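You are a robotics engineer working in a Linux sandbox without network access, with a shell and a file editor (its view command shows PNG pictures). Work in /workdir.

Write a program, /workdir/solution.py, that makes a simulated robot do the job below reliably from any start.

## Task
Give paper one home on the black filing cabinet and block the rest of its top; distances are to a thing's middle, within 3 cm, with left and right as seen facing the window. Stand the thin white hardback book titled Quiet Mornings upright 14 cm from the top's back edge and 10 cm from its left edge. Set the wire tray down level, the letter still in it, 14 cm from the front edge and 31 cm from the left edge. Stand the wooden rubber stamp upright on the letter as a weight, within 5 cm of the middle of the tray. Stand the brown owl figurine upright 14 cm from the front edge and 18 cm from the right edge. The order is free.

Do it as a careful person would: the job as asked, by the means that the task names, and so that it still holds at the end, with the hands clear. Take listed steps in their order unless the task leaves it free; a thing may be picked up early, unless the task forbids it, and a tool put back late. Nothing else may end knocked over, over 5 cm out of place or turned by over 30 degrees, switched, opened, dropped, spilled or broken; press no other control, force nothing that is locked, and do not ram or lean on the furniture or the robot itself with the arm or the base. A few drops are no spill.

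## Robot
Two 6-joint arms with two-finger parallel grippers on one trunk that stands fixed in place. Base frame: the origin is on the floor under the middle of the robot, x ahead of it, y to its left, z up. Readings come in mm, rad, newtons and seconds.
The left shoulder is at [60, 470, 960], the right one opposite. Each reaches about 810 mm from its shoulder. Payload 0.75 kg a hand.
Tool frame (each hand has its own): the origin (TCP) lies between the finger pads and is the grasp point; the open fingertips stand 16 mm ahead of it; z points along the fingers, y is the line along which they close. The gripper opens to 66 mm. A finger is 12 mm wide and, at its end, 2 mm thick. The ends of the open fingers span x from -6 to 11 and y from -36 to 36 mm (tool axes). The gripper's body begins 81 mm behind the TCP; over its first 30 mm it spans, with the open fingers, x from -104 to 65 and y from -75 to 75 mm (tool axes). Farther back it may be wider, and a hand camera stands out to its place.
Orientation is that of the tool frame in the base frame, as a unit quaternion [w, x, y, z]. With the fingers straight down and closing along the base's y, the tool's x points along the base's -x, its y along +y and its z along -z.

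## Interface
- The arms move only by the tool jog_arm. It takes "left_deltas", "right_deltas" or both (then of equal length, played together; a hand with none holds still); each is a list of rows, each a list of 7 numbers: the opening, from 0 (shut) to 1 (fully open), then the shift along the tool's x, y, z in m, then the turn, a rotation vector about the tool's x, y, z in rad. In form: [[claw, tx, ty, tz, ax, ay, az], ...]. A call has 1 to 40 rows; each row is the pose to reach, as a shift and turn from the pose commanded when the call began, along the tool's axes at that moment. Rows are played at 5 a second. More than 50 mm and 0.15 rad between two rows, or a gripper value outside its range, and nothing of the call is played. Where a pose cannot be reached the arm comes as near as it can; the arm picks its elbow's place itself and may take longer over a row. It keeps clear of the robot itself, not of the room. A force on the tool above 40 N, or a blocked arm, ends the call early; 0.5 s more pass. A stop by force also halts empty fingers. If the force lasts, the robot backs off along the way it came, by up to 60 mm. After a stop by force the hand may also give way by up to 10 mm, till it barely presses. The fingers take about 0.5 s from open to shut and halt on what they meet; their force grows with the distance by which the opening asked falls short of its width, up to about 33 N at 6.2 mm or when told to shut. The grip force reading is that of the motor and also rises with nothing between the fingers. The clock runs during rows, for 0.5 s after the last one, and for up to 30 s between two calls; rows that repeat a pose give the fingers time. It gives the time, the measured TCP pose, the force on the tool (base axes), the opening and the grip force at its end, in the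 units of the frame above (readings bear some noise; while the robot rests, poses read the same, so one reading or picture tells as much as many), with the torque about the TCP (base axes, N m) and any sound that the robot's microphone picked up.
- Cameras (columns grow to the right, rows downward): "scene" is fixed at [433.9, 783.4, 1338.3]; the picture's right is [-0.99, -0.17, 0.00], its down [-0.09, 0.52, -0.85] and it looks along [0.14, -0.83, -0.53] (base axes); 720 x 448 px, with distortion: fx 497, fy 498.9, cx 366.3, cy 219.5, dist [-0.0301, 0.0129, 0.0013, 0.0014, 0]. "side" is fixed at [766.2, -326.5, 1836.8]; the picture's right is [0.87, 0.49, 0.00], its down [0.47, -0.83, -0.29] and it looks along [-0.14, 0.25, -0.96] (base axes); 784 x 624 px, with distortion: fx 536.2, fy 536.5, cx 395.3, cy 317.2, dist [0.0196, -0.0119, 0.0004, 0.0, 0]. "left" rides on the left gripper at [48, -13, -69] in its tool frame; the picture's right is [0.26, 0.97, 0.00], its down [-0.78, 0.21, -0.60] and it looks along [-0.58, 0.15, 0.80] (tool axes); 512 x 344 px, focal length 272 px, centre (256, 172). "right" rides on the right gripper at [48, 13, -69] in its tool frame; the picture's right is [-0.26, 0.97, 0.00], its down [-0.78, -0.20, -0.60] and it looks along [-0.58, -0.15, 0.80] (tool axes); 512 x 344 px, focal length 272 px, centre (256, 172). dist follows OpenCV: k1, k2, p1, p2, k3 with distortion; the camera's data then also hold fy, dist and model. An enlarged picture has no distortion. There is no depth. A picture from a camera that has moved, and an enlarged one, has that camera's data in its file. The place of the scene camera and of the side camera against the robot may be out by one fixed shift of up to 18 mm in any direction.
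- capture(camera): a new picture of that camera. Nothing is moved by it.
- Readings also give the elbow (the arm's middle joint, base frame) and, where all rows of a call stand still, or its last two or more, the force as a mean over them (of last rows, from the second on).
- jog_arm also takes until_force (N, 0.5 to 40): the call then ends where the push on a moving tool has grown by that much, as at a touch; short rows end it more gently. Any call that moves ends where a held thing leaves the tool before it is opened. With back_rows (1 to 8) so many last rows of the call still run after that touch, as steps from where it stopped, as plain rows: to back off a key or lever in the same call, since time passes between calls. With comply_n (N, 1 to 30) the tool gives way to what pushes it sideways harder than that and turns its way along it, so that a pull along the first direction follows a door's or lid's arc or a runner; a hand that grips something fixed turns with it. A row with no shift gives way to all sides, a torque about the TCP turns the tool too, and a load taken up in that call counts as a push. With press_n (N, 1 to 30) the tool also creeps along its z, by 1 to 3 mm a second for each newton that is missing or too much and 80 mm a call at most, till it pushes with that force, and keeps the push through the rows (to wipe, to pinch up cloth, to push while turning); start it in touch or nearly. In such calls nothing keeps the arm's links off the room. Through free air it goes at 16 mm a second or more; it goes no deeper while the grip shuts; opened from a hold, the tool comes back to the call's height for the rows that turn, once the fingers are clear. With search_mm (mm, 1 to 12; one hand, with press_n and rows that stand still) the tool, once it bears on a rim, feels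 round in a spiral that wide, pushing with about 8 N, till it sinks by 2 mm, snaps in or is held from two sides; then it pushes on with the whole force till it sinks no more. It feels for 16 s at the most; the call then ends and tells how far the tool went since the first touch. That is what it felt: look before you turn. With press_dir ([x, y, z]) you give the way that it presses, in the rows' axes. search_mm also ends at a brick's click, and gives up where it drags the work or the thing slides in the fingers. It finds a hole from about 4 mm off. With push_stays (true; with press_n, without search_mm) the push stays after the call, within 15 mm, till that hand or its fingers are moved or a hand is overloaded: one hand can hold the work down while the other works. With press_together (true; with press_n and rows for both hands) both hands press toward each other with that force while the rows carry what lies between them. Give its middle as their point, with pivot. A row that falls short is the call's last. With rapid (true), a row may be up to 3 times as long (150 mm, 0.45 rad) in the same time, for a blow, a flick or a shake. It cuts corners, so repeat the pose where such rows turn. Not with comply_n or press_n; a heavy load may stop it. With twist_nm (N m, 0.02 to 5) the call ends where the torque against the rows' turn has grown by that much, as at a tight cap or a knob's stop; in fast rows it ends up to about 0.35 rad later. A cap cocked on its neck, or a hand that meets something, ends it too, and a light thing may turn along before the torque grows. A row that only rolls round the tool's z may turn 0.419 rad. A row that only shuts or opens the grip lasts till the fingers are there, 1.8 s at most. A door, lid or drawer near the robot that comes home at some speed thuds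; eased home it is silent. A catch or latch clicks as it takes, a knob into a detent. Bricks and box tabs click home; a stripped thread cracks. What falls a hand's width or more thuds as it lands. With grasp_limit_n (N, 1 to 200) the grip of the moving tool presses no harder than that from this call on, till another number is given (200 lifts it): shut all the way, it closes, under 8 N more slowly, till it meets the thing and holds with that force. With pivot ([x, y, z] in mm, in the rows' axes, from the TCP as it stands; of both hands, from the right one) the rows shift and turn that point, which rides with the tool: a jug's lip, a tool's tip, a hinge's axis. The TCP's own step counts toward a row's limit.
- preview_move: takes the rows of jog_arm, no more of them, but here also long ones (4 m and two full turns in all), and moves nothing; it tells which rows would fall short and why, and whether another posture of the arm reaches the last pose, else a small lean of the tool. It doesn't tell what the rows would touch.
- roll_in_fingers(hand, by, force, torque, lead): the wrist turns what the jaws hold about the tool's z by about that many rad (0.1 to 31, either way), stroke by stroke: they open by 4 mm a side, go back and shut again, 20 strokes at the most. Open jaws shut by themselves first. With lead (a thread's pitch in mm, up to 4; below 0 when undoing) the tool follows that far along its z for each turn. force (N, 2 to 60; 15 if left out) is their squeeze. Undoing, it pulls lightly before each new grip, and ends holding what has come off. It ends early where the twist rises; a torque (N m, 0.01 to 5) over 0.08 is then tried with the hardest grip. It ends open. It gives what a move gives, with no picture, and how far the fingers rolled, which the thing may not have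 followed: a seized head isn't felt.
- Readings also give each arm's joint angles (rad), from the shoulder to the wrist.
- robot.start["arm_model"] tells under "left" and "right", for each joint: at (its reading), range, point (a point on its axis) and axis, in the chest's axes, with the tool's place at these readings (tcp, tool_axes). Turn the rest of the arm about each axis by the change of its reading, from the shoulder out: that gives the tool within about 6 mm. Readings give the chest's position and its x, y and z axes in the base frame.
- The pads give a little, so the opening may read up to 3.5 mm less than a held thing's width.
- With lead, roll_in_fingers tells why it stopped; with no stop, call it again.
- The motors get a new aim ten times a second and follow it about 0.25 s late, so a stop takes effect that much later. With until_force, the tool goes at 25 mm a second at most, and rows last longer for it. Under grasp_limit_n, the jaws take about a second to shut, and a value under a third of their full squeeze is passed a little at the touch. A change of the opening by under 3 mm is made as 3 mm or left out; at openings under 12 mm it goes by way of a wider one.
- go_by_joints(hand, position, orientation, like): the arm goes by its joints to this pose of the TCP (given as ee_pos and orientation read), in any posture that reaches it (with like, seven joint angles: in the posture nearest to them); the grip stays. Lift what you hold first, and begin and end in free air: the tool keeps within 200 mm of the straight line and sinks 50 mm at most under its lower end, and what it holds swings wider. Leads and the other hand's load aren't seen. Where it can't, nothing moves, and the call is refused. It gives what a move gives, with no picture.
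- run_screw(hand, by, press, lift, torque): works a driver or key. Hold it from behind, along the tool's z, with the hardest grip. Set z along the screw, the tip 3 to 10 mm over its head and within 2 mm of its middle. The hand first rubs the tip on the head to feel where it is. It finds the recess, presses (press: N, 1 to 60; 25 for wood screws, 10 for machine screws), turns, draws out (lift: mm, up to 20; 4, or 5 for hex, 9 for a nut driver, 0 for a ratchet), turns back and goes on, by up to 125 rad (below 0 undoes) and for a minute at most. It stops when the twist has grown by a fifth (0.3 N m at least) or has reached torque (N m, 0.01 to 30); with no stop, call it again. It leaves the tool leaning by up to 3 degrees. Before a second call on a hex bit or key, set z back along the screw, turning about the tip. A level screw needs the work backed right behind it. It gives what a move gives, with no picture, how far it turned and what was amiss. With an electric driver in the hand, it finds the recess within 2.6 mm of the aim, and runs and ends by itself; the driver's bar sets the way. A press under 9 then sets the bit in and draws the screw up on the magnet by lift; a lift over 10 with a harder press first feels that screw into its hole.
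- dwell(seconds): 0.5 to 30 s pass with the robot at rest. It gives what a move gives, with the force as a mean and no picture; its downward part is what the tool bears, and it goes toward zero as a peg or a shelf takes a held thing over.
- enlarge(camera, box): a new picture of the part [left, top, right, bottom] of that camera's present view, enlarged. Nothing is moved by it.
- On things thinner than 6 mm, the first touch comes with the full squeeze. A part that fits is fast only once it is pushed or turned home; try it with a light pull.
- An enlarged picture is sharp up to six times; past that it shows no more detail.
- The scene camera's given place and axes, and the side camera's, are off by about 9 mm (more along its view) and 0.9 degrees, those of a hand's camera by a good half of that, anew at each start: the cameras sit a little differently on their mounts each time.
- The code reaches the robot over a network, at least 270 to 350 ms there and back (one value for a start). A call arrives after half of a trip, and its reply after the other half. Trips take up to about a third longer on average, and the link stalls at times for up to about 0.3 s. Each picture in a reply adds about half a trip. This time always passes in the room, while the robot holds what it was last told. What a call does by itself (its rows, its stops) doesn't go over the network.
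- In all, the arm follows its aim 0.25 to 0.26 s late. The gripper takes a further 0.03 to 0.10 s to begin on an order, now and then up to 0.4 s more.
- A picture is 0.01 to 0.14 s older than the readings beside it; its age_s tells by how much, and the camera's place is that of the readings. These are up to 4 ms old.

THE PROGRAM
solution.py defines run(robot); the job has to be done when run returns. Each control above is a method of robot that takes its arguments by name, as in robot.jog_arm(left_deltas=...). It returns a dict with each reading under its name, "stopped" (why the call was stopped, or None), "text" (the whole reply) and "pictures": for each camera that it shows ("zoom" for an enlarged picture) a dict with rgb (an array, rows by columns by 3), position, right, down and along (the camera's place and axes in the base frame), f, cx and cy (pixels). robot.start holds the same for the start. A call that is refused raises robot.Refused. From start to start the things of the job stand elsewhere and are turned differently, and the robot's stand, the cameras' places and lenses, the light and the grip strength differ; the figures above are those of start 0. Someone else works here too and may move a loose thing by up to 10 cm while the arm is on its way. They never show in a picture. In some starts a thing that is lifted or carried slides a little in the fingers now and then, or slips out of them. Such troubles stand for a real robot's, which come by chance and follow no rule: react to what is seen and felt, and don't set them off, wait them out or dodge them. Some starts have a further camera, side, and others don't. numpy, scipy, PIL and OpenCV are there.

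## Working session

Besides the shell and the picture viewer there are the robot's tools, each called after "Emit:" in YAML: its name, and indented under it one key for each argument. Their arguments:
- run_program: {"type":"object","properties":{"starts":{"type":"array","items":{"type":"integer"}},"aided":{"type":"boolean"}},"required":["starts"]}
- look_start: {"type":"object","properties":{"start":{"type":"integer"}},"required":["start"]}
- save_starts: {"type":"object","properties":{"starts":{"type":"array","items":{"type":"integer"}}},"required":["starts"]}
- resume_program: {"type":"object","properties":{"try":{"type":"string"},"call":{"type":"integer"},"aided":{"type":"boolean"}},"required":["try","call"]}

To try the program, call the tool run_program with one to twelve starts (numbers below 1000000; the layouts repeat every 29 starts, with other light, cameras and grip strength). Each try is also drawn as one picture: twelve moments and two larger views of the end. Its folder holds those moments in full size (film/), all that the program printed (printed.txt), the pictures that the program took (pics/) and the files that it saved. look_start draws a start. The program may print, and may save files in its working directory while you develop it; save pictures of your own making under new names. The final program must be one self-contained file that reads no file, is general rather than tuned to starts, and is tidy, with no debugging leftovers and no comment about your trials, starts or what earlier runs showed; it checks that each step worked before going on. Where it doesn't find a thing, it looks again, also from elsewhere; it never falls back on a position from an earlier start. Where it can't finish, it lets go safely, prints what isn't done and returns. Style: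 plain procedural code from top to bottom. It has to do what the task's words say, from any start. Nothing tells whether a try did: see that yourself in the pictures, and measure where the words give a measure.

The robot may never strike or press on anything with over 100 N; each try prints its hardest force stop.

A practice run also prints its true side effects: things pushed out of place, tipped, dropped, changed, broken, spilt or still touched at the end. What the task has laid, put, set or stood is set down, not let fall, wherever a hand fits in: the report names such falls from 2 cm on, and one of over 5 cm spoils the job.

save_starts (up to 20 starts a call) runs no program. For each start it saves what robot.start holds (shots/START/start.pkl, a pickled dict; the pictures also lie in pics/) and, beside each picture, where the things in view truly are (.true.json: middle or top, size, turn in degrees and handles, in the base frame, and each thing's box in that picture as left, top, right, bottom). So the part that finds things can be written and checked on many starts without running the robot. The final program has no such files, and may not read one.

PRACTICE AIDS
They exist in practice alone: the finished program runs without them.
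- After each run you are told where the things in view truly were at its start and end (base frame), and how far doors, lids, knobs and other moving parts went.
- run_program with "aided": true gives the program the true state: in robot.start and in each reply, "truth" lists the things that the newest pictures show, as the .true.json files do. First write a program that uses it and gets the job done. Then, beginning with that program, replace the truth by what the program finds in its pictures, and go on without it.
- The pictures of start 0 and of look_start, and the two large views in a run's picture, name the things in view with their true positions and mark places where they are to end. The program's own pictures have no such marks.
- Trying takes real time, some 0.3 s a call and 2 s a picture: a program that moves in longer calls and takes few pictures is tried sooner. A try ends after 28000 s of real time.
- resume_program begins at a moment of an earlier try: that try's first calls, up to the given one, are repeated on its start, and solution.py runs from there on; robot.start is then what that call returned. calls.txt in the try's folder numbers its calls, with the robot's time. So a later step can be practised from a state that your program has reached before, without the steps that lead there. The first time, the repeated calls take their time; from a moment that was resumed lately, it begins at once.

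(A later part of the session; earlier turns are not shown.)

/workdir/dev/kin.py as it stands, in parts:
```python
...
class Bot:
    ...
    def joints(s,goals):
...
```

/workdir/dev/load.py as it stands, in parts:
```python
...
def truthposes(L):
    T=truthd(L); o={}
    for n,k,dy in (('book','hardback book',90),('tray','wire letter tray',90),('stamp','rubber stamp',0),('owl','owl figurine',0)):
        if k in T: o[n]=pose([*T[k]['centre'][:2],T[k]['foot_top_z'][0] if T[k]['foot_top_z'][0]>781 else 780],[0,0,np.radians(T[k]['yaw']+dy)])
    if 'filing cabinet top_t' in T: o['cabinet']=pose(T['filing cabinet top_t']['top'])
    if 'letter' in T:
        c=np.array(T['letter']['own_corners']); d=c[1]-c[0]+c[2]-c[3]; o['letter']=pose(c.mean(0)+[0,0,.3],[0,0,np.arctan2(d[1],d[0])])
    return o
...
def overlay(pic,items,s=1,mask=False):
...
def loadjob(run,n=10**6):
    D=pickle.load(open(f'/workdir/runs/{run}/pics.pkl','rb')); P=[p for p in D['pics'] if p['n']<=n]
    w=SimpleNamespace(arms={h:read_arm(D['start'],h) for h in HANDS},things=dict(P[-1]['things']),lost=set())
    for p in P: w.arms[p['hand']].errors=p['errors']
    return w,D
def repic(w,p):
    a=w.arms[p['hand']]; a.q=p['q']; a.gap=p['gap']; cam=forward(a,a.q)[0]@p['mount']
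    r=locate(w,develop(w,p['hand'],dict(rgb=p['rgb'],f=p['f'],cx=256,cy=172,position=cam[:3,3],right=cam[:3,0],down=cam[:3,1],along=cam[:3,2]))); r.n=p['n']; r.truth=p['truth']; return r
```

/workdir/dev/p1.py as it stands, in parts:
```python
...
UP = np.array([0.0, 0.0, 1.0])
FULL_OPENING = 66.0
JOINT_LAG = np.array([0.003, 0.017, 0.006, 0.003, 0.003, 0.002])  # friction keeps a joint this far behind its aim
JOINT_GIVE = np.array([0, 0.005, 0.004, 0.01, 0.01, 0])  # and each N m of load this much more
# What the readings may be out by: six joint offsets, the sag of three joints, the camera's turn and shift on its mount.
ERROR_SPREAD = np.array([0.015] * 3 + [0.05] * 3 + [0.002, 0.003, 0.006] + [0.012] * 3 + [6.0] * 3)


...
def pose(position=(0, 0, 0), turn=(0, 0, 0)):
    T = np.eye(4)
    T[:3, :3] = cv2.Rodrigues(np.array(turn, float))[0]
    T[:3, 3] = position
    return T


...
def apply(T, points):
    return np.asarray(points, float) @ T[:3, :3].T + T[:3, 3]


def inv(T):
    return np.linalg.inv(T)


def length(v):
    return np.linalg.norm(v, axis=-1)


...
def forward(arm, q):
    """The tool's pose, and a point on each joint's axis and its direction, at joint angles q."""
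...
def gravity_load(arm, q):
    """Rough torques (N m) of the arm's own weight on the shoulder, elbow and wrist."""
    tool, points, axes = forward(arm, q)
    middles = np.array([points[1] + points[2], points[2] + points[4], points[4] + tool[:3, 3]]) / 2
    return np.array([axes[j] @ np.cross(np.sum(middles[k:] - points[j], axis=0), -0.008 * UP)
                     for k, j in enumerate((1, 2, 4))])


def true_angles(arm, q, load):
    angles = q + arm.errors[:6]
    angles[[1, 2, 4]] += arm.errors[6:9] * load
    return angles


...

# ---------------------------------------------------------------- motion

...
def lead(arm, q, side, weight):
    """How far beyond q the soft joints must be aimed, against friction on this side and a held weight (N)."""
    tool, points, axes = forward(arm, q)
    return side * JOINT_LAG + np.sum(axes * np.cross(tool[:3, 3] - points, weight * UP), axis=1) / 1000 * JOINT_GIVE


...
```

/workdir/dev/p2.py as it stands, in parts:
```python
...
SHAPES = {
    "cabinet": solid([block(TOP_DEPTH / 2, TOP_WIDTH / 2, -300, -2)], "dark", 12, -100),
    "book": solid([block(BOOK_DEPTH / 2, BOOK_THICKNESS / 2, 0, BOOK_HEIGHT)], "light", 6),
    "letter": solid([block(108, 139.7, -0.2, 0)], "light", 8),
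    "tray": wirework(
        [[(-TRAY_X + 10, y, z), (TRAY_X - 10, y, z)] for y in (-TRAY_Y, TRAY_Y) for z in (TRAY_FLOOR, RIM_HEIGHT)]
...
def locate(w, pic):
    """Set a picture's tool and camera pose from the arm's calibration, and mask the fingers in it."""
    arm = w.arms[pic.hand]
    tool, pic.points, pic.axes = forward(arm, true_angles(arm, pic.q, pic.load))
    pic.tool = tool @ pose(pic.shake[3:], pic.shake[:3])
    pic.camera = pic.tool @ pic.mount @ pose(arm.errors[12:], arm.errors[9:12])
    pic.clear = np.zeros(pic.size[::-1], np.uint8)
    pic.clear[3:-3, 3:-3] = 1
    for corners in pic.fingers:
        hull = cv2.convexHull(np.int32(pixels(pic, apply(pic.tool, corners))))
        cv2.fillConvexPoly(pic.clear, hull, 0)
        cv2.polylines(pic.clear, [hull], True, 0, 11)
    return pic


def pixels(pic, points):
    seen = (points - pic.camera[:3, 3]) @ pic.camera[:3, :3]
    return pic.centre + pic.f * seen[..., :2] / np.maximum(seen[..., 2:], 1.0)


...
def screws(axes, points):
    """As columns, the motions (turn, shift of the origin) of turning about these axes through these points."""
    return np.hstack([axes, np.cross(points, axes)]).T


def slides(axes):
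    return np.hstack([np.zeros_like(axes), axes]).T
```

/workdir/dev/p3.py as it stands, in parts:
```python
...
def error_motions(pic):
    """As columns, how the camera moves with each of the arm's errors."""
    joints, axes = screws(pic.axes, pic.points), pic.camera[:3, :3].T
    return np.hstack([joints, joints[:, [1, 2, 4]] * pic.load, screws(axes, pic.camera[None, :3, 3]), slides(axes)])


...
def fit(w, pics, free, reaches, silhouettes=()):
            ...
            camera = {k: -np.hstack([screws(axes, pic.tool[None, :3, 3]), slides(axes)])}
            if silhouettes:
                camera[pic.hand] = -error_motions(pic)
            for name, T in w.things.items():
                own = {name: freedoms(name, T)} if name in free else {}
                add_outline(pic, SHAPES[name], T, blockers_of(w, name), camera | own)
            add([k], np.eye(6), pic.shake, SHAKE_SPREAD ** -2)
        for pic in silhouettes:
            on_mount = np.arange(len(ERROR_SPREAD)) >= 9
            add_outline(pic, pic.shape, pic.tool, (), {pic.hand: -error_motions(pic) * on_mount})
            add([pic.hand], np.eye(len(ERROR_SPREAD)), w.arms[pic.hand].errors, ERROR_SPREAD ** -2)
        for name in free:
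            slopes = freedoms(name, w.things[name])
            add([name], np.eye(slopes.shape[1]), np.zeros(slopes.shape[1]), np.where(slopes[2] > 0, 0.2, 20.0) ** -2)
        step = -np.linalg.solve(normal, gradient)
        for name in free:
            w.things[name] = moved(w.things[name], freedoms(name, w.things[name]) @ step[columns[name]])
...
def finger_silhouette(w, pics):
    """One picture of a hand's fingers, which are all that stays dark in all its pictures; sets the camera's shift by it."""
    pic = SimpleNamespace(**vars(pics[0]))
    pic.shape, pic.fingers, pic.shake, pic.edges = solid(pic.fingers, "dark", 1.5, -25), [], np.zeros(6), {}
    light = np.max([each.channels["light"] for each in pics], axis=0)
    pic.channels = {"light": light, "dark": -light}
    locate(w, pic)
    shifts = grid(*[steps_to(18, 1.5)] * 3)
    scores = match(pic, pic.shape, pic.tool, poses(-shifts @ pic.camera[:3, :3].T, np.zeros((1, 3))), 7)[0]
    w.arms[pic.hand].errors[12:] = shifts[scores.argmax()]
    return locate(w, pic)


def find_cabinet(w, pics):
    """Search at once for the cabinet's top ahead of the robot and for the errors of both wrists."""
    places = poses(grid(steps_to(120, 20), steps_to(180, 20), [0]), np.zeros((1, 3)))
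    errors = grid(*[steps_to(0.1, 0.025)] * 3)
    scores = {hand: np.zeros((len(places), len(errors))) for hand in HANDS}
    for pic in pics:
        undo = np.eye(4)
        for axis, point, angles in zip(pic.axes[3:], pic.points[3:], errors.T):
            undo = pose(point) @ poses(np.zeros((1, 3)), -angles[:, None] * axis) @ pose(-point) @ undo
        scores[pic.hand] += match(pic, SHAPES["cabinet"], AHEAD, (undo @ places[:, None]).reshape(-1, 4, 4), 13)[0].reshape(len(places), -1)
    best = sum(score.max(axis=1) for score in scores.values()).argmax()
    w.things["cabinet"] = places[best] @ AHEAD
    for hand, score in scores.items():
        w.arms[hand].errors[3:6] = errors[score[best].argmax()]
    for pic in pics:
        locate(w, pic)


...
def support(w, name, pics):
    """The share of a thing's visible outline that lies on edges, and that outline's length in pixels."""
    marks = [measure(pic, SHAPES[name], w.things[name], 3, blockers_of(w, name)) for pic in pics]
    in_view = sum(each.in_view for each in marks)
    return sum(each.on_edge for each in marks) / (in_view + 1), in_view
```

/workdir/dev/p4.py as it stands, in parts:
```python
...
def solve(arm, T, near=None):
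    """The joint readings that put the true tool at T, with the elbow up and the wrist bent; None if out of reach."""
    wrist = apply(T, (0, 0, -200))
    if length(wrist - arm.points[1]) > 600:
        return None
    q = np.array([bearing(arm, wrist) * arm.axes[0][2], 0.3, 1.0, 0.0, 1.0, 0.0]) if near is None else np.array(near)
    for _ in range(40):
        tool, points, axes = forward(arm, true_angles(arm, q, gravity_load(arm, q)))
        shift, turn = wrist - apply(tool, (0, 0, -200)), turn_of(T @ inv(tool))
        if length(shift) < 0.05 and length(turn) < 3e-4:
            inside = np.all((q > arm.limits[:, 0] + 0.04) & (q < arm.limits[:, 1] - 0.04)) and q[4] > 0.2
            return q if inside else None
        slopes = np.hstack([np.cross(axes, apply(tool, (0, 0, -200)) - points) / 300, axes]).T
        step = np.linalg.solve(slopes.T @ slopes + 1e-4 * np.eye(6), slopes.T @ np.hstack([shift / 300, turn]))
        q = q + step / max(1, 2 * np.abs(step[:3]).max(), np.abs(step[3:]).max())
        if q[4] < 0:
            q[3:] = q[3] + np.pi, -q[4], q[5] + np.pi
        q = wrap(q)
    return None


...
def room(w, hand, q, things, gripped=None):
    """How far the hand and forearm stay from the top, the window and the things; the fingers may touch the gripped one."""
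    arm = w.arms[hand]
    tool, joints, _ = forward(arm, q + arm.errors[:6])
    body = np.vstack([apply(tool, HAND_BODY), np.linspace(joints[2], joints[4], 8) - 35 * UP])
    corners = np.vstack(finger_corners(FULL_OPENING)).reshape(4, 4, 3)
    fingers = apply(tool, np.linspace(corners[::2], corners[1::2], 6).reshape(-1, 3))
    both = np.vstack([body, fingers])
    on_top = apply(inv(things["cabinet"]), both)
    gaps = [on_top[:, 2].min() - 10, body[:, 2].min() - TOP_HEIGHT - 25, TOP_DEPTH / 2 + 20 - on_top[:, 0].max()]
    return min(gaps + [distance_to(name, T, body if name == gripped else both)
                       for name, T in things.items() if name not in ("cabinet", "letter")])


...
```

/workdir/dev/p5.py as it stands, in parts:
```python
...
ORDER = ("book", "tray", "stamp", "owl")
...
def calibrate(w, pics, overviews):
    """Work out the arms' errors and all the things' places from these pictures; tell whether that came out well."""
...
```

```bash
cd /workdir/dev; cat p5.py dbg.py resume.py build.sh
```

```text
# ---------------------------------------------------------------- finding the things

# Joint angles from which a hand looks over the cabinet; the same angles give the other arm the mirrored pose.
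CALIBRATION_VIEWS = [(0.6, 0.1, 1.2, 0, 1.7, 0.2), (0.62, 0.42, 0.7, 0, 2.1, 0), (0.55, 0.2, 0.8, 0, 1.7, -1.4),
                     (0.7, 0, 1.5, -0.9, 0.8, -2.2)]
OVERVIEWS = [(0.45, 0, 1.3, -0.3, 0.9, -2.7), (0.3, 0.3, 1.0, 0.3, 1.1, -2.9), (0.65, 0.2, 0.8, 0, 1.3, -2.9),
             (0.4, -0.1, 1.1, 0, 1.1, -2.9)]
FURTHER_VIEWS = [(0.15, 0.1, 1.0, 0, 1.35, -2.9), (0.8, 0.3, 0.8, -0.3, 1.3, -2.5), (0.4, 0.35, 0.6, 0, 1.6, -2.9)]
ORDER = ("book", "tray", "stamp", "owl")
SUPPORT_NEEDED = {"cabinet": 0.5, "letter": 0.75, "tray": 0.6, "book": 0.6, "owl": 0.65, "stamp": 0.65}


def photograph(w, hands=HANDS):
    return [locate(w, develop(w, hand, w.robot.capture(camera=hand)["pictures"][hand])) for hand in hands]


def tour(w, views):
    pics = []
    for q in views:
        travel(w, {hand: np.array(q, float) for hand in HANDS})
        pics += photograph(w)
    return pics


def shown(w, name, pics):
    """Whether the pictures show the thing where it is taken to be."""
    share, in_view = support(w, name, pics)
    return share > SUPPORT_NEEDED[name] and in_view > 80


def calibrate(w, pics, overviews):
    """Work out the arms' errors and all the things' places from these pictures; tell whether that came out well."""
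    w.things = {}
    for arm in w.arms.values():
        arm.errors[:] = 0
    silhouettes = [finger_silhouette(w, [pic for pic in pics if pic.hand == hand]) for hand in HANDS]
    for pic in pics:
        pic.shake[:], pic.edges = 0, {}
        locate(w, pic)
    find_cabinet(w, pics)
    fit(w, pics, ["cabinet"], (14, 12, 10, 8), silhouettes)
    w.things = {}
    search(w, "letter", overviews, AHEAD @ pose(TRAY_FLOOR * UP), (250, 400), 11)
    search(w, "book", overviews, AHEAD, (250, 400), 11)
    w.things["tray"] = pose(-TRAY_FLOOR * UP) @ w.things["letter"]
    fit(w, pics, list(w.things), (14, 12, 10, 8, 6, 5, 4, 3), silhouettes)
    search(w, "cabinet", pics, AHEAD, (100, 200), 5)
    fit(w, pics, list(w.things), (4, 3), silhouettes)
    for name in ("owl", "stamp"):
        search(w, name, overviews, w.things["cabinet"], (250, 400), 5)
    fit(w, pics, list(w.things), (5, 4, 3, 3, 2, 2), silhouettes)
    return all(shown(w, name, pics) for name in w.things)


def survey(w):
    """Look the cabinet over from several sides, and from further ones if anything stays unclear."""
    travel(w, {hand: arm.q + [0, -0.1, -0.25, 0, 0.25, 0] for hand, arm in w.arms.items()})
    pics, overviews = tour(w, CALIBRATION_VIEWS), tour(w, OVERVIEWS)
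    if not calibrate(w, pics + overviews, overviews):
        overviews += tour(w, FURTHER_VIEWS)
        calibrate(w, pics + overviews, overviews)
    w.lost = {name for name in w.things if not shown(w, name, pics + overviews)}
    if "cabinet" in w.lost:
        raise Trouble("the cabinet's top was not found")


def follow(w, name, pics, extent):
    """Fit a thing where it was last; if it is not there, search this far round. Tell whether it was found."""
    names, before = ["letter", "tray"] if name == "tray" else [name], dict(w.things)
    fit(w, pics, names, (8, 6, 4, 3, 2))
    if not shown(w, name, pics) and extent:
        for pic in pics:
            pic.shake[:] = 0
            locate(w, pic)
        search(w, names[0], pics, pose(before[names[0]][:3, 3]), (extent, extent), 7)
        if name == "tray":
            search(w, "tray", pics, pose((*w.things["letter"][:2, 3], TOP_HEIGHT)), (0, 0), 7)
        fit(w, pics, names, (8, 6, 4, 3, 2))
    found = shown(w, name, pics)
    if not found:
        w.things = before
    return found


def look_around(w):
    """Bring the places of all things up to date."""
    pics, w.lost = [], set(ORDER)
    for views in (OVERVIEWS[1:], FURTHER_VIEWS):
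        if w.lost:
            pics += tour(w, views)
            w.lost = {name for name in ORDER if not follow(w, name, pics, 200)}
    if not shown(w, "letter", pics):
        w.lost.add("letter")


# ---------------------------------------------------------------- moving the things

BACK_OFF = {"book": 120, "tray": 70, "stamp": 80, "owl": 85}  # from here the hand looks and goes straight in
GRIP_WIDTH = {"book": (14, 27), "tray": (0.3, 14), "stamp": (20, 34), "owl": (38, 62)}
PAD = pose((-3, 0, -4))  # the tool, from the point between the fingers at which things are taken
WEIGHT = {"book": 5.0, "tray": 3.0, "stamp": 0.5, "owl": 2.0}  # roughly, in N
LIFT = 16.0


def grip_options(w, name, hand, start):
    """The ways to hold a thing with this hand, as (cost, tool pose in the thing's frame)."""
    heading = bearing(w.arms[hand], start[:3, 3]) - yaw_of(start)
    if name == "book":
        near_end = 0.0 if np.cos(heading) > 0 else np.pi
        return [((65 - depth) + 20 * abs(pitch - 0.45),
                 pose(turn=near_end * UP) @ aim((depth - BOOK_DEPTH / 2, 0, BOOK_HEIGHT - 30), 0, pitch, np.pi))
                for depth in (65, 55, 45, 35, 25) for pitch in np.arange(0.05, 1.0, 0.1)]
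    if name == "tray":
        side = 1 if hand == "left" else -1
        return [(40 * lean + 20 * slant,
                 pose((8, side * TRAY_Y, RIM_HEIGHT), (-side * lean, 0, 0)) @ aim((0, 0, 0), 0, np.pi / 2 - slant) @ PAD)
                for lean in np.arange(0, 1.1, 0.1) for slant in np.arange(0, 0.9, 0.1)]
    height, best_pitch = (KNOB_HEIGHT, 1.15) if name == "stamp" else (OWL_HEAD_HEIGHT - 2, 0.75)
    return [(20 * abs(pitch - best_pitch) + 15 * abs(swerve), aim(height * UP, heading + swerve, pitch) @ PAD)
            for pitch in np.arange(0.25, 1.5, 0.1) for swerve in steps_to(0.9, 0.3)]


def best_grip(w, name, hand, places):
    """The cheapest grip that reaches the thing at all these places with room to spare, and its cost."""
    arm, best = w.arms[hand], (np.inf, None)
    for cost, grip in sorted(grip_options(w, name, hand, places[0]), key=lambda option: option[0]):
        for place, back in [(place, back) for place in places for back in (0, BACK_OFF[name])]:
            tool = place @ grip @ pose((0, 0, -back))
            q = solve(arm, tool) if cost < best[0] else None
            gap = -1 if q is None else room(w, hand, q, w.things | {name: place}, name)
            cost += np.inf if gap < 0 else max(0, 15 - gap) + max(0, stretch(arm, tool) - 570) / 2 + max(0, stretch(arm, tool) - 585)
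        if cost < best[0]:
            best = (cost, grip)
    return best


def plan(w, name, goal):
    """The pose in which the thing is to end at this point, and for each hand that takes it a grip at its start and end."""
    start = w.things[name]
    if name == "tray":
        end = pose(goal, yaw_of(w.things["cabinet"]) * UP)
        grips = {hand: [best_grip(w, name, hand, [place])[1] for place in (start, end)] for hand in HANDS}
    else:
        choices = []
        for hand in HANDS:
            turn = bearing(w.arms[hand], goal) - bearing(w.arms[hand], start[:3, 3])
            square = wrap(2 * (yaw_of(w.things["cabinet"]) - yaw_of(start))) / 2
            for turn in [square] if name == "book" else [turn, turn - 0.4, turn + 0.4]:
                end = pose(goal, (yaw_of(start) + turn) * UP)
                cost, grip = best_grip(w, name, hand, [start, end])
                choices.append((cost + 5 * abs(turn), end, {hand: [grip, grip]}))
        _, end, grips = min(choices, key=lambda choice: choice[0])
    if any(grip is None for pair in grips.values() for grip in pair):
        raise Trouble("no hand can reach it")
    return end, grips


def close_in(w, name, goal):
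    """Bring the open hands before the thing and see from there that it still stands where it did."""
    for _ in range(3):
        if name in w.lost:
            raise Trouble("it was not found")
        end, grips = plan(w, name, goal)
        expected, back = w.things[name], pose((0, 0, -BACK_OFF[name]))
        travel(w, {hand: solve(w.arms[hand], expected @ pair[0] @ back) for hand, pair in grips.items()})
        if follow(w, name, photograph(w, grips), 0) and length((w.things[name] - expected)[:3, 3]) < 15:
            return end, grips
        look_around(w)
    raise Trouble("it was not where it seemed to be")


def check_hold(w, name, hands):
    narrowest, widest = GRIP_WIDTH[name]
    if not all(narrowest < w.arms[hand].gap < widest for hand in hands):
        raise Trouble("it is not in the fingers")


def way(name, start, end):
    """The poses through which a thing is carried: low over the top, and clear of the stone at its back."""
    up = pose((LIFT + (RIM_HEIGHT + 8) * (max(start[2, 3], end[2, 3]) > TOP_HEIGHT + 1)) * UP)
    places = [up @ start, up @ end]
    if name in ("book", "tray") and abs(start[0, 3] - end[0, 3]) > 30:
        front, back = sorted(places, key=lambda place: place[0, 3])
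        places.insert(1, pose((front[0, 3] - back[0, 3], 0, 0)) @ back)
    return places


def move_thing(w, name, goal):
    """Take a thing, carry it and set it down with its foot's middle at the goal."""
    end, grips = close_in(w, name, goal)
    start, back = w.things[name], pose((0, 0, -BACK_OFF[name]))
    settle(w, {hand: start @ pair[0] @ back for hand, pair in grips.items()}, 4.0)
    settle(w, {hand: start @ pair[0] for hand, pair in grips.items()}, 2.5)
    bear(w, grips, 0.0)
    snap(w, "at")
    set_fingers(w, grips, 0.0)
    snap(w, "shut")
    slips = {hand: inv(start @ pair[0]) @ true_tool(w.arms[hand]) for hand, pair in grips.items()}

    def tools(place):
        part = length((place - start)[:2, 3]) / (length((place - start)[:2, 3]) + length((place - end)[:2, 3]))
        return {hand: place @ blend(*pair, part) @ slips[hand] for hand, pair in grips.items()}

    try:
        check_hold(w, name, grips)
        bear(w, grips, WEIGHT[name])
        for place in way(name, start, end):
            settle(w, tools(place), 5.0)
            snap(w, "way")
            check_hold(w, name, grips)
        if name == "stamp" and end[2, 3] > TOP_HEIGHT + 1:
            settle(w, tools(pose(25 * UP) @ end), 5.0, 25)
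            snap(w, "near")
            settle(w, tools(pose(6 * UP) @ end), 2.5, 25)
        else:
            glide(w, tools(end), 25)
            for _ in range(3):
                if max((true_tool(w.arms[hand]) - T)[2, 3] for hand, T in tools(end).items()) > 2.5:
                    glide(w, tools(end), 25)
        snap(w, "down")
        if name == "tray":
            w.things["letter"] = end @ inv(start) @ w.things["letter"]
        w.things[name] = end
    finally:
        bear(w, grips, 0.0)
        snap(w, "rest")
        set_fingers(w, grips, FULL_OPENING, 8)
        snap(w, "open")
        glide(w, {hand: true_tool(w.arms[hand]) @ back for hand in grips})
        snap(w, "off")


def goal_of(w, name):
    """Where the task wants a thing's foot."""
    if name == "stamp":
        return np.array([*w.things["tray"][:2, 3], TOP_HEIGHT + TRAY_FLOOR])
    front, back, left, right = -TOP_DEPTH / 2, TOP_DEPTH / 2, TOP_WIDTH / 2, -TOP_WIDTH / 2
    x, y = {"book": (back - 140, left - 100), "tray": (front + 140, left - 310), "owl": (front + 140, right + 180)}[name]
    return apply(w.things["cabinet"], (x, y, 0))


def in_place(w, name):
    return name not in w.lost and length(w.things[name][:2, 3] - goal_of(w, name)[:2]) < (30 if name == "stamp" else 18)


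def next_move(w):
    """The next thing to move and its goal; the stamp waits near the front left corner till book and tray are done."""
    name = next((name for name in ORDER if not in_place(w, name)), None)
    x, y, _ = apply(inv(w.things["cabinet"]), w.things["stamp"][:3, 3])
    if name in ("book", "tray") and not in_place(w, "stamp") and (x > -90 or y < 318):
        return "stamp", apply(w.things["cabinet"], (-165, 342, 0))
    return name and (name, goal_of(w, name))


def run(robot):
    w = SimpleNamespace(robot=robot, arms={hand: read_arm(robot.start, hand) for hand in HANDS}, things={}, lost=set())
    note(w, robot.start)
    survey(w)
    troubles = 0
    for _ in range(10):
        step = next_move(w)
        if not step or troubles > 2:
            break
        try:
            move_thing(w, *step)
        except Trouble as trouble:
            print(f"The {step[0]}: {trouble}")
            troubles += 1
        look_around(w)
    print("not done:", [name for name in ORDER if not in_place(w, name)], w.lost)


import pickle, traceback, time as _time
np.set_printoptions(precision=1, suppress=True, linewidth=200)
LOG = open('log.txt', 'w', buffering=1); PICS = []; JOGS = []; TRUTH = {}; NOW = {'t': 0, 'n': 0}; SNAP = True
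KEYS = {'book': 'hardback book', 'tray': 'wire letter tray', 'stamp': 'rubber stamp', 'owl': 'owl figurine', 'letter': 'letter'}
def log(*a): print(f"[{NOW['n']} {NOW['t']:.0f}s]", *a, file=LOG)
class Spy:
    def __init__(s, r): s.r = r; s.start = r.start; s.Refused = r.Refused; s.see(r.start)
    def see(s, o):
        NOW['t'] = o.get('t', NOW['t'])
        for t in o.get('truth') or []: TRUTH[t['name'] + ('_t' if 'top' in t else '')] = dict(t, n=NOW['n'])
    def __getattr__(s, k):
        def f(**a):
            o = getattr(s.r, k)(**a); NOW['n'] += 1; s.see(o)
            if k == 'jog_arm': JOGS.append(dict(n=NOW['n'], t=NOW['t'], a=a, st=o['stopped'], **{h: {k: o[h + '_' + k] for k in ('joint angles', 'ee_pos', 'orientation', 'wrist_force', 'torque', 'opening')} for h in HANDS}))
            if o.get('stopped'): log('STOPPED', o['stopped'])
            if 'sound' in o['text'].lower() or 'thud' in o['text'].lower(): log('SOUND', [l for l in o['text'].split('\n') if 'sound' in l.lower() or 'thud' in l.lower()])
            return o
        return f
def tstr(n):
    t = TRUTH.get(KEYS[n])
    if not t: return '-'
    return f"@{t['n']} {np.int32(t['centre'])} yaw {t.get('yaw')} z {np.int32(t.get('foot_top_z', [0]))} tilt {t.get('tilt')}" 
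def snap(w, tag):
    if SNAP and tag not in ('rest', 'shut', 'off'): photograph(w, CUR[1][:1] if tag in ('open', 'down') else CUR[1])
    log(tag, CUR[0], *[f"{h[0]} {true_tool(a)[:3, 3]} gap {a.gap} F {np.int32(a.force)}" for h, a in w.arms.items() if h in CUR[1]], tstr(CUR[0]))
CUR = [None, ()]
def _wrap(name, before=None, after=None):
    f = globals()[name]
    def g(*a, **k):
        if before: before(*a, **k)
        r = f(*a, **k)
        if after: after(r, *a, **k)
        return r
    globals()[name] = g
def _pics(r, w, *a):
    for p in r: p.n = NOW['n']; PICS.append(dict(n=NOW['n'], hand=p.hand, rgb=p.rgb, q=p.q, gap=w.arms[p.hand].gap, mount=p.mount, f=p.f, truth=dict(TRUTH), things=dict(w.things), errors=w.arms[p.hand].errors.copy()))
_wrap('photograph', after=_pics)
def _est(w, n): return f"{w.things[n][:3, 3]} {np.degrees(yaw_of(w.things[n])):.1f}"
_wrap('calibrate', after=lambda r, w, pics, o: [log('cal', r, n, _est(w, n), '%.2f %.0f' % support(w, n, pics), tstr(n) if n in KEYS else TRUTH.get('filing cabinet top_t', {}).get('top')) for n in w.things])
_wrap('follow', after=lambda r, w, n, pics, e: log('follow', r, n, e, _est(w, n), '%.2f %.0f' % support(w, n, pics), tstr(n)))
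def _plan(r, w, n, g):
    CUR[:] = n, tuple(r[1]); log('plan', n, r[0][:3, 3], {h: (w.things[n] @ p[0])[:3, 2].round(2).tolist() for h, p in r[1].items()})
_wrap('plan', after=_plan)
_wrap('glide', after=lambda r, w, g, *a: log('  glide', *[(true_tool(w.arms[h]) - T)[:3, 3] for h, T in g.items()]))
_run = run
def run(robot):
    try: _run(Spy(robot))
    except Exception: log(traceback.format_exc()); print(traceback.format_exc()[-300:])
    finally: pickle.dump(dict(start={k: v for k, v in robot.start.items()}, pics=PICS, jogs=JOGS), open('pics.pkl', 'wb'))

def restore(robot, run, n):
    D = pickle.load(open(f'/workdir/runs/{run}/pics.pkl', 'rb')); P = [p for p in D['pics'] if p['n'] <= n]
    w = SimpleNamespace(robot=robot, arms={h: read_arm(D['start'], h) for h in HANDS}, things=P[-1]['things'], lost=set())
    for p in P: w.arms[p['hand']].errors = p['errors']
    note(w, robot.dwell(seconds=0.5))
    for a in w.arms.values(): a.opening = 0 if a.gap < 60 else FULL_OPENING
    return w
def lstr():
    t = TRUTH['letter']; c = np.array(t['own_corners']); return f"letter@{t['n']} {np.array(t['centre'])} z {c[:, 2]}"
cd /workdir/dev; cat p1.py p2.py p3.py p4.py p5.py $@ > ../solution.py
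```

View /workdir/start0/pics/000_scene.png

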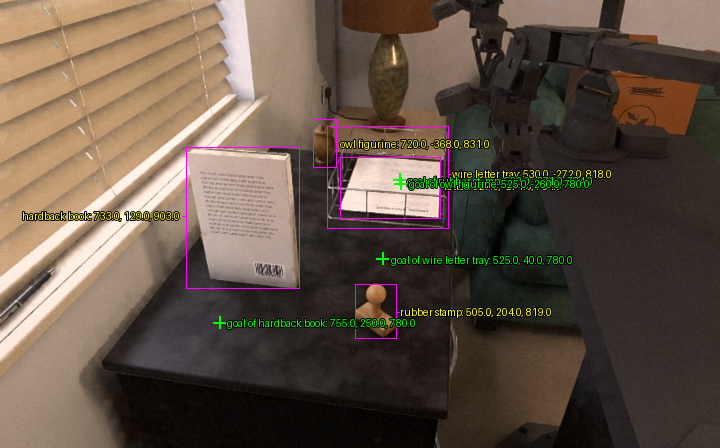

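```bash
cd /workdir/dev; cat load.py show.py t9.py t5.py; echo ------; cat t14.py; ls ../runs
```

```text
import pickle,glob,sys,time; sys.path.append('..')
from mont import mont
for f in ('p1.py','p2.py','p3.py','p4.py','p5.py'):
    try: exec(compile(open('/workdir/dev/'+f).read(),f,'exec'))
    except FileNotFoundError: pass
np.set_printoptions(precision=2,suppress=True,linewidth=170)
def truthd(L): return {t['name']+('_t' if 'top' in t else ''):t for t in L}
def truthposes(L):
    T=truthd(L); o={}
    for n,k,dy in (('book','hardback book',90),('tray','wire letter tray',90),('stamp','rubber stamp',0),('owl','owl figurine',0)):
        if k in T: o[n]=pose([*T[k]['centre'][:2],T[k]['foot_top_z'][0] if T[k]['foot_top_z'][0]>781 else 780],[0,0,np.radians(T[k]['yaw']+dy)])
    if 'filing cabinet top_t' in T: o['cabinet']=pose(T['filing cabinet top_t']['top'])
    if 'letter' in T:
        c=np.array(T['letter']['own_corners']); d=c[1]-c[0]+c[2]-c[3]; o['letter']=pose(c.mean(0)+[0,0,.3],[0,0,np.arctan2(d[1],d[0])])
    return o
def loadrun(r,skip=(5,)):
    D=pickle.load(open(r+'/log.pkl','rb')); w=SimpleNamespace(arms={h:read_arm(D['start'],h) for h in HANDS},things={}); pics=[]
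    TR=list(D['start']['truth'])
    for e in D['log']:
        if e['tag'] in skip: continue
        a=w.arms[e['cam']]; a.q=e['q']; a.gap=e['gap']; p=locate(w,develop(w,e['cam'],e['pic'])); p.tag=e['tag']; pics.append(p); TR+=e['truth']
    return w,pics,truthposes(TR)
def overlay(pic,items,s=1,mask=False):
    im=cv2.resize(pic.rgb[...,::-1].copy(),None,fx=s,fy=s,interpolation=cv2.INTER_CUBIC)
    if mask: im[cv2.resize(pic.clear,None,fx=s,fy=s)==0]//=2; im[cv2.resize(pic.clear,None,fx=s,fy=s)==0]+=np.uint8([40,0,40])
    for sh,T in items:
        P,N,S=outline(sh,T,pic)
        for u,n in zip(pixels(pic,P),N):
            if np.abs(u).max()<3000:
                a=(u+.5)*s-.5; cv2.circle(im,tuple(np.int32(a*16).tolist()),11,(0,255,0),-1,cv2.LINE_AA,4)
                if mask: cv2.line(im,tuple(np.int32(a).tolist()),tuple(np.int32(a+n*4).tolist()),(0,0,255))
    return im
def loadjob(run,n=10**6):
    D=pickle.load(open(f'/workdir/runs/{run}/pics.pkl','rb')); P=[p for p in D['pics'] if p['n']<=n]
    w=SimpleNamespace(arms={h:read_arm(D['start'],h) for h in HANDS},things=dict(P[-1]['things']),lost=set())
    for p in P: w.arms[p['hand']].errors=p['errors']
    return w,D
def repic(w,p):
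    a=w.arms[p['hand']]; a.q=p['q']; a.gap=p['gap']; cam=forward(a,a.q)[0]@p['mount']
    r=locate(w,develop(w,p['hand'],dict(rgb=p['rgb'],f=p['f'],cx=256,cy=172,position=cam[:3,3],right=cam[:3,0],down=cam[:3,1],along=cam[:3,2]))); r.n=p['n']; r.truth=p['truth']; return r
import pickle,sys,cv2,numpy as np
D=pickle.load(open(sys.argv[1]+'/pics.pkl','rb')); lo,hi=int(sys.argv[2]),int(sys.argv[3]); hand=sys.argv[4] if len(sys.argv)>4 else None
P=[p for p in D['pics'] if lo<=p['n']<=hi and (hand in(None,'both') or p['hand']==hand)]
ims=[]
for p in P:
    im=p['rgb'][...,::-1].copy(); cv2.putText(im,f"{p['n']} {p['hand']}",(5,20),0,.7,(0,255,0),2); ims.append(im)
    t=p['truth'].get('letter')
    if t and len(sys.argv)>5: print(p['n'],t['n'],t['centre'],t.get('own_corners'))
c=3 if len(ims)>4 else 2
while len(ims)%c: ims.append(ims[0]*0)
im=np.vstack([np.hstack(ims[i:i+c]) for i in range(0,len(ims),c)])
s=min(1,1300/im.shape[1],1100/im.shape[0]); cv2.imwrite('/workdir/view/a.png',cv2.resize(im,None,fx=s,fy=s,interpolation=cv2.INTER_AREA))
from load import *
L=pickle.load(open('layouts.pkl','rb'))
def desc(T):
    a=T[:3,2]; return f"p{np.degrees(np.arcsin(-a[2])):.0f}"
def st_(w,h,T): return length(apply(T,(0,0,-200))-w.arms[h].points[1])
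for s,l in L.items():
    t=time.time(); w=SimpleNamespace(arms={h:read_arm(l['st'],h) for h in HANDS},things=dict(l['T']),lost=set()); c=w.things['cabinet'][:3,3]; o=f"{s} {c[0]:.0f},{c[1]:.0f} "
    for n in("book","tray","stamp","owl"):
        try:
            end,g=plan(w,n,goal_of(w,n)); st=w.things[n]
            o+=f"| {n[:2]} {(st[:2,3]-c[:2]).round().astype(int)} {np.degrees(yaw_of(st)):.0f} "
            for h,p in g.items():
                o+=f"{h[0]} {desc(st@p[0])} {st_(w,h,st@p[0]):.0f} {st_(w,h,end@p[1]):.0f} "
            w.things[n]=end
        except Trouble as e: o+=f'| {n} FAIL '
    print(o)
from load import *
CAL=pickle.load(open('cal_true.pkl','rb'))
def err(w,T,n):
    a=inv(w.things['cabinet'])@w.things[n]; b=inv(T['cabinet'])@T[n]
    return np.r_[(a-b)[:2,3],0 if n=='owl' else np.degrees(wrap(2*(yaw_of(a)-yaw_of(b)))/2)].round(0).astype(int).tolist()
for r in [int(a) for a in sys.argv[1:]] or CAL:
    t0=time.time(); w,pics,T=loadrun(f'../runs/007_start{r}')
    sil=[finger_silhouette(w,[p for p in pics if p.hand==h]) for h in HANDS]
    for p in pics: locate(w,p)
    sc=find_cabinet(w,pics); tot=sum(s.max(1) for s in sc.values()).reshape(13,19); i,j=np.unravel_index(tot.argmax(),tot.shape); t2=tot.copy(); t2[max(0,i-2):i+3,max(0,j-2):j+3]=0; print(round(t2.max()/tot.max(),2),(w.things['cabinet']-T['cabinet'])[:2,3],end=' ')
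    fit(w,pics,['cabinet'],(14,12,10,8),sil)
    top=[p for p in pics if p.tag in(3,4,6,8)]
    search(w,'letter',top,w.things['cabinet']@pose((0,0,4.5)),(150,260),11)
    search(w,'book',top,w.things['cabinet'],(200,340),11)
    w.things['tray']=w.things['letter']@pose((3,-1,780-w.things['letter'][2,3]))
    C=w.things.pop('cabinet')
    fit(w,pics,list(w.things),(14,12,10,8,6,5,4,3),sil)
    search(w,'cabinet',pics,pose((620,0,780)),(100,200),5)
    fit(w,pics,list(w.things),(4,3),sil)
    s=[search(w,n,top,w.things['cabinet'],(230,370),5) for n in('owl','stamp')]
    fit(w,pics,list(w.things),(5,4,3,3,2,2),sil)
    print(r,round(time.time()-t0),(w.things['cabinet']-T['cabinet'])[:2,3].round(0),np.degrees(yaw_of(w.things['cabinet'])).round(1),*[f'{n} {err(w,T,n)} {support(w,n,pics)[0]:.2f}' for n in w.things if n in T],np.round(s,1))
def marksim(p,n,reach=3,T=None):
    im=np.uint8(255*(p.rgb[...,::-1]/255.)**.55).copy(); T=w.things[n] if T is None else T
    P,N,S=outline(SHAPES[n],T,p,blockers_of(w,n))
    for u in pixels(p,P): 
        if abs(u).max()<3000: cv2.circle(im,tuple(np.int32(u*16).tolist()),10,(0,255,0),-1,cv2.LINE_AA,4)
    for u in measure(p,SHAPES[n],T,reach,blockers_of(w,n)).spots: cv2.circle(im,tuple(np.int32(u*16).tolist()),12,(0,0,255),-1,cv2.LINE_AA,4)
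    return im
def crop(p,n,R=45):
    c=pixels(p,w.things[n][:3,3]+[0,0,45])
    if not (20<c[0]<490 and 20<c[1]<325): return None
    im=overlay(p,[(SHAPES[n],w.things[n])],3); im=np.pad(im,((R*3,)*2,(R*3,)*2,(0,0))); x,y=np.int32(c*3); return im[y:y+6*R,x:x+6*R].copy()
mont([marksim(p,"cabinet") for p in pics[2:14]],3,600,"../view/a.png")
------
import t13
from t13 import *
G.update(twist=[.01]*18,shift=[2.]*18,fit=[.01]*3)
def camof(arm,r,P):
    g=r['g']; q=r['q']+P['off']+(P['sag']+P['sag35'])*g+P['back']*np.tanh(g/np.array([1,.3,.3,.05,.05,.02]))+P['dirn']*r['d']+P['gain']*(r['q']-[.5,.3,1.1,0,1.2,-1.5])
    T=np.eye(4)
    for j,(point,axis,angle) in enumerate(zip(arm.points,arm.axes,q-arm.at)):
        T=T@pose(point+P['shift'][3*j:3*j+3],axis*angle)@pose(turn=P['twist'][3*j:3*j+3])@pose(-point)
    p=arm.points[0]
    return pose(P['base']+p,P['baserot'])@pose(-p)@T@arm.tool@r['mount']@pose(P['cam'][3:],P['cam'][:3])
t13.camof=camof
for run,O in OUT.items():
    for hi,h in enumerate(HANDS):
        arm=O['arms'][h]; R=[]; seen=set()
        for r in O['R']:
            key=tuple(np.round(r['q']/.15).astype(int))
            if r['hand']!=h or r['s']<.6 or key in seen: continue
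            seen.add(key); r['g']=gl(arm,r['q']); J=[np.array(j[1+hi])[JOINTS] for j in O['jogs'] if j[0]<r['n']]; r['d']=np.zeros(6)
            for a,b in zip(J,J[1:]): r['d']=np.clip(r['d']+(b-a)/.005,-1,1)
            C=np.linalg.inv(r['N']+np.diag(np.array([.05]*3+[20.]*3)**-2))+np.diag(np.array([.0007]*3+[.3]*3)**2); r['W']=np.linalg.cholesky(np.linalg.inv(C)).T; R.append(r)
        b=['off','cam','sag','base','baserot']; o=f'{run} {h} n={len(R)} '
        for extra in (['twist'],['shift'],['gain'],['dirn'],[]):
            c,P,d=fitm(arm,R,b+extra); o+=f"| {extra[-1] if extra else ''} {c:.0f} "
        print(o,P['base'].round(0),P['baserot'],P['off'],P['sag'],flush=True)
        if run.endswith('12') and h=='left':
            for r,x in zip(R,d): print('  ',r['n'],r['q'].round(1),(x[:3]*1000).round(),x[3:].round(1),round(length(r['W']@x),1),round(r['s'],2))
003_start0
004_start15
004_start3
004_start5
005_start0
005_start11
005_start2
006_start0
006_start11
007_start0
007_start10
007_start11
007_start13
007_start14
007_start16
007_start17
007_start2
007_start26
007_start28
007_start3
007_start8
008_start2
009_start2
010_start15
010_start2
011_start2
012_start2
013_start2
014_start0
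014_start12
014_start13
014_start3
015_start0
```

```bash
cd /workdir/dev; mkdir -p old3; cp p[1-5].py old3/
python - <<'E'
import re
s=open('p1.py').read()
s=s.replace('''JOINT_LAG = np.array([0.003, 0.017, 0.006, 0.003, 0.003, 0.002])  # friction keeps a joint this far behind its aim
JOINT_GIVE = np.array([0, 0.005, 0.004, 0.01, 0.01, 0])  # and each N m of load this much more
# What the readings may be out by: six joint offsets, the sag of three joints, the camera's turn and shift on its mount.
ERROR_SPREAD = np.array([0.015] * 3 + [0.05] * 3 + [0.002, 0.003, 0.006] + [0.012] * 3 + [6.0] * 3)
''','''JOINT_LAG = np.array([0.003, 0.006, 0.002, 0.003, 0.003, 0.002])  # friction keeps a joint this far behind its aim,
LAG_PER_LOAD = np.array([0, 0.0018, 0.0013, 0, 0, 0])  # and this much more for each N m that it bears
JOINT_GIVE = np.array([0, 0.005, 0.004, 0.01, 0.01, 0])  # each N m of a held weight bends a joint this far
# What an arm's readings may be out by, and the usual size of each of these errors.
OFFSETS, SAGS, CAMERA_TURN, CAMERA_SHIFT, BASE_TILT, BASE_SHIFT = np.split(np.arange(20), [6, 9, 12, 15, 17])
ERROR_SPREAD = np.array([0.015] * 3 + [0.05] * 3 + [0.002, 0.003, 0.006] + [0.012] * 3 + [6.0] * 3 + [0.007] * 2 + [5.0] * 3)
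''')
a=s.index('def true_angles'); b=s.index('# ---------------------------------------------------------------- motion')
s=s[:a]+'''def true_forward(arm, q):
    """As forward, but for where the arm really is when its joints read q."""
    angles = q + arm.errors[OFFSETS]
    angles[[1, 2, 4]] += arm.errors[SAGS] * gravity_load(arm, q)
    tool, points, axes = forward(arm, angles)
    base = pose(arm.points[0] + arm.errors[BASE_SHIFT], (*arm.errors[BASE_TILT], 0)) @ pose(-arm.points[0])
    return base @ tool, apply(base, points), axes @ base[:3, :3].T


def true_tool(arm):
    return true_forward(arm, arm.q)[0]


'''+s[b:]
s=s.replace('''    return side * JOINT_LAG + np.sum(axes * np.cross(tool[:3, 3] - points, weight * UP), axis=1) / 1000 * JOINT_GIVE
''','''    held = np.sum(axes * np.cross(tool[:3, 3] - points, weight * UP), axis=1) / 1000
    load = np.abs(held)
    load[[1, 2, 4]] += np.abs(gravity_load(arm, q))
    return side * (JOINT_LAG + load * LAG_PER_LOAD) + held * JOINT_GIVE
''')
open('p1.py','w').write(s)
s=open('p2.py').read()
s=s.replace('forward(arm, true_angles(arm, pic.q, pic.load))','true_forward(arm, pic.q)').replace('pose(arm.errors[12:], arm.errors[9:12])','pose(arm.errors[CAMERA_SHIFT], arm.errors[CAMERA_TURN])')
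open('p2.py','w').write(s)
s=open('p3.py').read()
s=s.replace('''    return np.hstack([joints, joints[:, [1, 2, 4]] * pic.load, screws(axes, pic.camera[None, :3, 3]), slides(axes)])''','''    return np.hstack([joints, joints[:, [1, 2, 4]] * pic.load, screws(axes, pic.camera[None, :3, 3]), slides(axes),
                      screws(np.eye(3)[:2], pic.points[:1]), slides(np.eye(3))])''')
s=s.replace('np.arange(len(ERROR_SPREAD)) >= 9','np.isin(np.arange(len(ERROR_SPREAD)), [CAMERA_TURN, CAMERA_SHIFT])').replace('errors[12:] =','errors[CAMERA_SHIFT] =').replace('errors[3:6] =','errors[OFFSETS[3:]] =')
open('p3.py','w').write(s)
s=open('p4.py').read()
s=s.replace('forward(arm, true_angles(arm, q, gravity_load(arm, q)))','true_forward(arm, q)').replace('forward(arm, q + arm.errors[:6])','true_forward(arm, q)')
open('p4.py','w').write(s)
s=open('load.py').read()
s=s.replace("w.arms[p['hand']].errors=p['errors']","w.arms[p['hand']].errors=np.r_[p['errors'],np.zeros(20-len(p['errors']))]")
open('load.py','w').write(s)
E
cat > t20.py <<'E'
# recalibrate recorded job runs; then see how far later pictures are off against true thing poses
from load import *
for run in sys.argv[2:]:
  for mode in sys.argv[1].split(','):
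    ERROR_SPREAD[15:]=np.array([.007]*2+[5.]*3)*(1 if mode=='new' else 1e-3)
    w,D=loadjob(run); P=D['pics']; pics=[repic(w,p) for p in P[:16]]
    ok=calibrate(w,pics,pics[8:]); T=truthposes(list(P[15]['truth'].values())+D['start']['truth'])
    C=w.things['cabinet']@inv(T['cabinet'])
    print(run,mode,ok,'cab',(w.things['cabinet']-T['cabinet'])[:2,3].round(0),*[f"{n[:2]} {(inv(C)@w.things[n]-T[n])[:2,3].round(0)} {support(w,n,pics)[0]:.2f}" for n in ORDER],'shake',np.std([p.shake for p in pics],0)*[1e3,1e3,1e3,1,1,1])
    print('   ',*[f"{h} {a.errors[15:17]*1000} {a.errors[17:].round(0)}" for h,a in w.arms.items()])
E
time python t20.py old,new 014_start0 014_start3 014_start12 014_start13 011_start2
```

```text
014_start0 old True cab [5. 1.] bo [1. 1.] 0.82 tr [1. 1.] 0.90 st [0. 1.] 0.98 ow [ 3. -1.] 0.91 shake [1.18 1.06 1.49 0.79 0.62 0.5 ]
    left [ 0. -0.] [-0. -0.  0.] right [-0. -0.] [ 0.  0. -0.]
014_start0 new True cab [ 4. -1.] bo [1. 1.] 0.83 tr [1. 1.] 0.91 st [0. 1.] 0.97 ow [ 3. -1.] 0.91 shake [0.91 1.12 1.09 0.62 0.54 0.49]
    left [-1.   -7.13] [-1. -1.  2.] right [-0.66 -2.07] [ 1.  1. -3.]
014_start3 old True cab [5. 9.] bo [-0.  2.] 0.86 tr [0. 2.] 0.90 st [1. 2.] 0.97 ow [3. 0.] 0.91 shake [1.06 1.1  2.26 0.8  0.62 0.46]
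    left [ 0. -0.] [ 0. -0.  0.] right [0. 0.] [-0.  0. -0.]
014_start3 new True cab [2. 6.] bo [0. 2.] 0.86 tr [0. 1.] 0.90 st [1. 2.] 0.97 ow [ 3. -0.] 0.91 shake [0.81 0.89 1.58 0.58 0.51 0.55]
    left [-0.83 -8.85] [-0. -0.  3.] right [ 3.56 -1.16] [ 0.  0. -5.]
014_start12 old True cab [8. 1.] bo [1. 0.] 0.88 tr [ 1. -1.] 0.93 st [-0. -1.] 0.98 ow [ 3. -3.] 0.93 shake [1.78 1.19 1.46 0.79 0.66 0.8 ]
    left [ 0. -0.] [-0. -0.  0.] right [-0. -0.] [ 0.  0. -0.]
014_start12 new True cab [ 7. -0.] bo [ 0. -0.] 0.89 tr [ 1. -1.] 0.94 st [-0. -1.] 0.97 ow [ 3. -3.] 0.94 shake [1.2  1.02 1.27 0.63 0.55 0.62]
    left [3.16 0.32] [-2. -2.  3.] right [-0.14 -3.31] [ 2.  2. -4.]
014_start13 old True cab [5. 7.] bo [-0.  2.] 0.83 tr [-0.  2.] 0.86 st [-0.  2.] 0.98 ow [2. 1.] 0.92 shake [1.31 1.4  2.3  0.96 0.58 0.6 ]
    left [ 0. -0.] [0. 0. 0.] right [-0. -0.] [-0. -0. -0.]
014_start13 new True cab [3. 4.] bo [-0.  2.] 0.83 tr [-0.  2.] 0.86 st [-0.  2.] 0.98 ow [2. 0.] 0.92 shake [0.95 1.07 1.66 0.79 0.45 0.66]
    left [  0.71 -10.13] [0. 2. 2.] right [-0.26 -6.85] [-0. -2. -3.]
011_start2 old True cab [-0. -2.] bo [-0. -0.] 0.87 tr [1. 0.] 0.95 st [-1. -1.] 0.99 ow [ 3. -2.] 0.96 shake [1.52 1.3  1.75 0.77 0.67 0.67]
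    left [-0.  0.] [ 0. -0.  0.] right [-0. -0.] [-0.  0. -0.]
011_start2 new True cab [-1. -5.] bo [-0. -0.] 0.87 tr [ 1. -0.] 0.95 st [-2. -1.] 0.99 ow [ 3. -3.] 0.97 shake [1.29 1.39 1.59 0.79 0.61 0.75]
    left [-2.09  2.19] [ 1. -0.  2.] right [-3.4  -4.83] [-1.  0. -3.]
real	3m11.454s
user	3m10.646s
sys	0m0.866s
```

```bash
cd /workdir/dev; cat > t21.py <<'E'
from load import *
ims=[]
for run in ['014_start0','014_start3','014_start12','014_start13','011_start2']:
    w,D=loadjob(run); P=D['pics']; pics=[repic(w,p) for p in P[:16]]
    calibrate(w,pics,pics[8:]); 
    pickle.dump(({h:a.errors for h,a in w.arms.items()},w.things),open(f'/workdir/runs/{run}/cal20.pkl','wb'))
    print(run,P[15]['truth']['owl figurine'])
    more=[repic(w,p) for p in P[16:] if p['hand']=='right']
    c=[(length(p.camera[:3,3]-w.things['owl'][:3,3]),p) for p in pics+more]
    c=[(d,p) for d,p in c if (lambda u:20<u[0]<490 and 20<u[1]<325)(pixels(p,w.things['owl'][:3,3]+[0,0,50]))]
    c.sort(key=lambda x:x[0])
    for d,p in c[:3]:
        u=pixels(p,w.things['owl'][:3,3]+[0,0,50]); R=int(272*75/d); s=5
        im=overlay(p,[(SHAPES['owl'],w.things['owl'])],s); im=np.pad(im,((R*s,)*2,(R*s,)*2,(0,0))); x,y=np.int32(u*s)
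        im=cv2.resize(im[y:y+2*s*R,x:x+2*s*R],(260,260),interpolation=cv2.INTER_AREA); cv2.putText(im,f'{p.n} {d:.0f}',(3,15),0,.5,(255,255,0),1); ims.append(im)
cv2.imwrite('../view/a.png',np.hstack([np.vstack(ims[i:i+3]) for i in range(0,15,3)]))
E
time python t21.py
```

```text
014_start0 {'name': 'owl figurine', 'centre': [720.0, -368.0, 831.0], 'size': [60.0, 60.0, 102.0], 'yaw': -86.0, 'tilt': 0, 'foot_top_z': [780.0, 882.0], 'n': 25}
014_start3 {'name': 'owl figurine', 'centre': [783.0, -222.0, 831.0], 'size': [60.0, 60.0, 102.0], 'yaw': 69.0, 'tilt': 0, 'foot_top_z': [780.0, 882.0], 'n': 25}
014_start12 {'name': 'owl figurine', 'centre': [791.0, -320.0, 831.0], 'size': [60.0, 60.0, 102.0], 'yaw': -15.0, 'tilt': 0, 'foot_top_z': [780.0, 882.0], 'n': 25}
014_start13 {'name': 'owl figurine', 'centre': [779.0, -221.0, 831.0], 'size': [60.0, 60.0, 102.0], 'yaw': -8.0, 'tilt': 0, 'foot_top_z': [780.0, 882.0], 'n': 25}
011_start2 {'name': 'owl figurine', 'centre': [783.0, -346.0, 831.0], 'size': [60.0, 60.0, 102.0], 'yaw': -18.0, 'tilt': 0, 'foot_top_z': [780.0, 882.0], 'n': 25}
real	1m46.085s
user	1m44.424s
sys	0m1.189s
```

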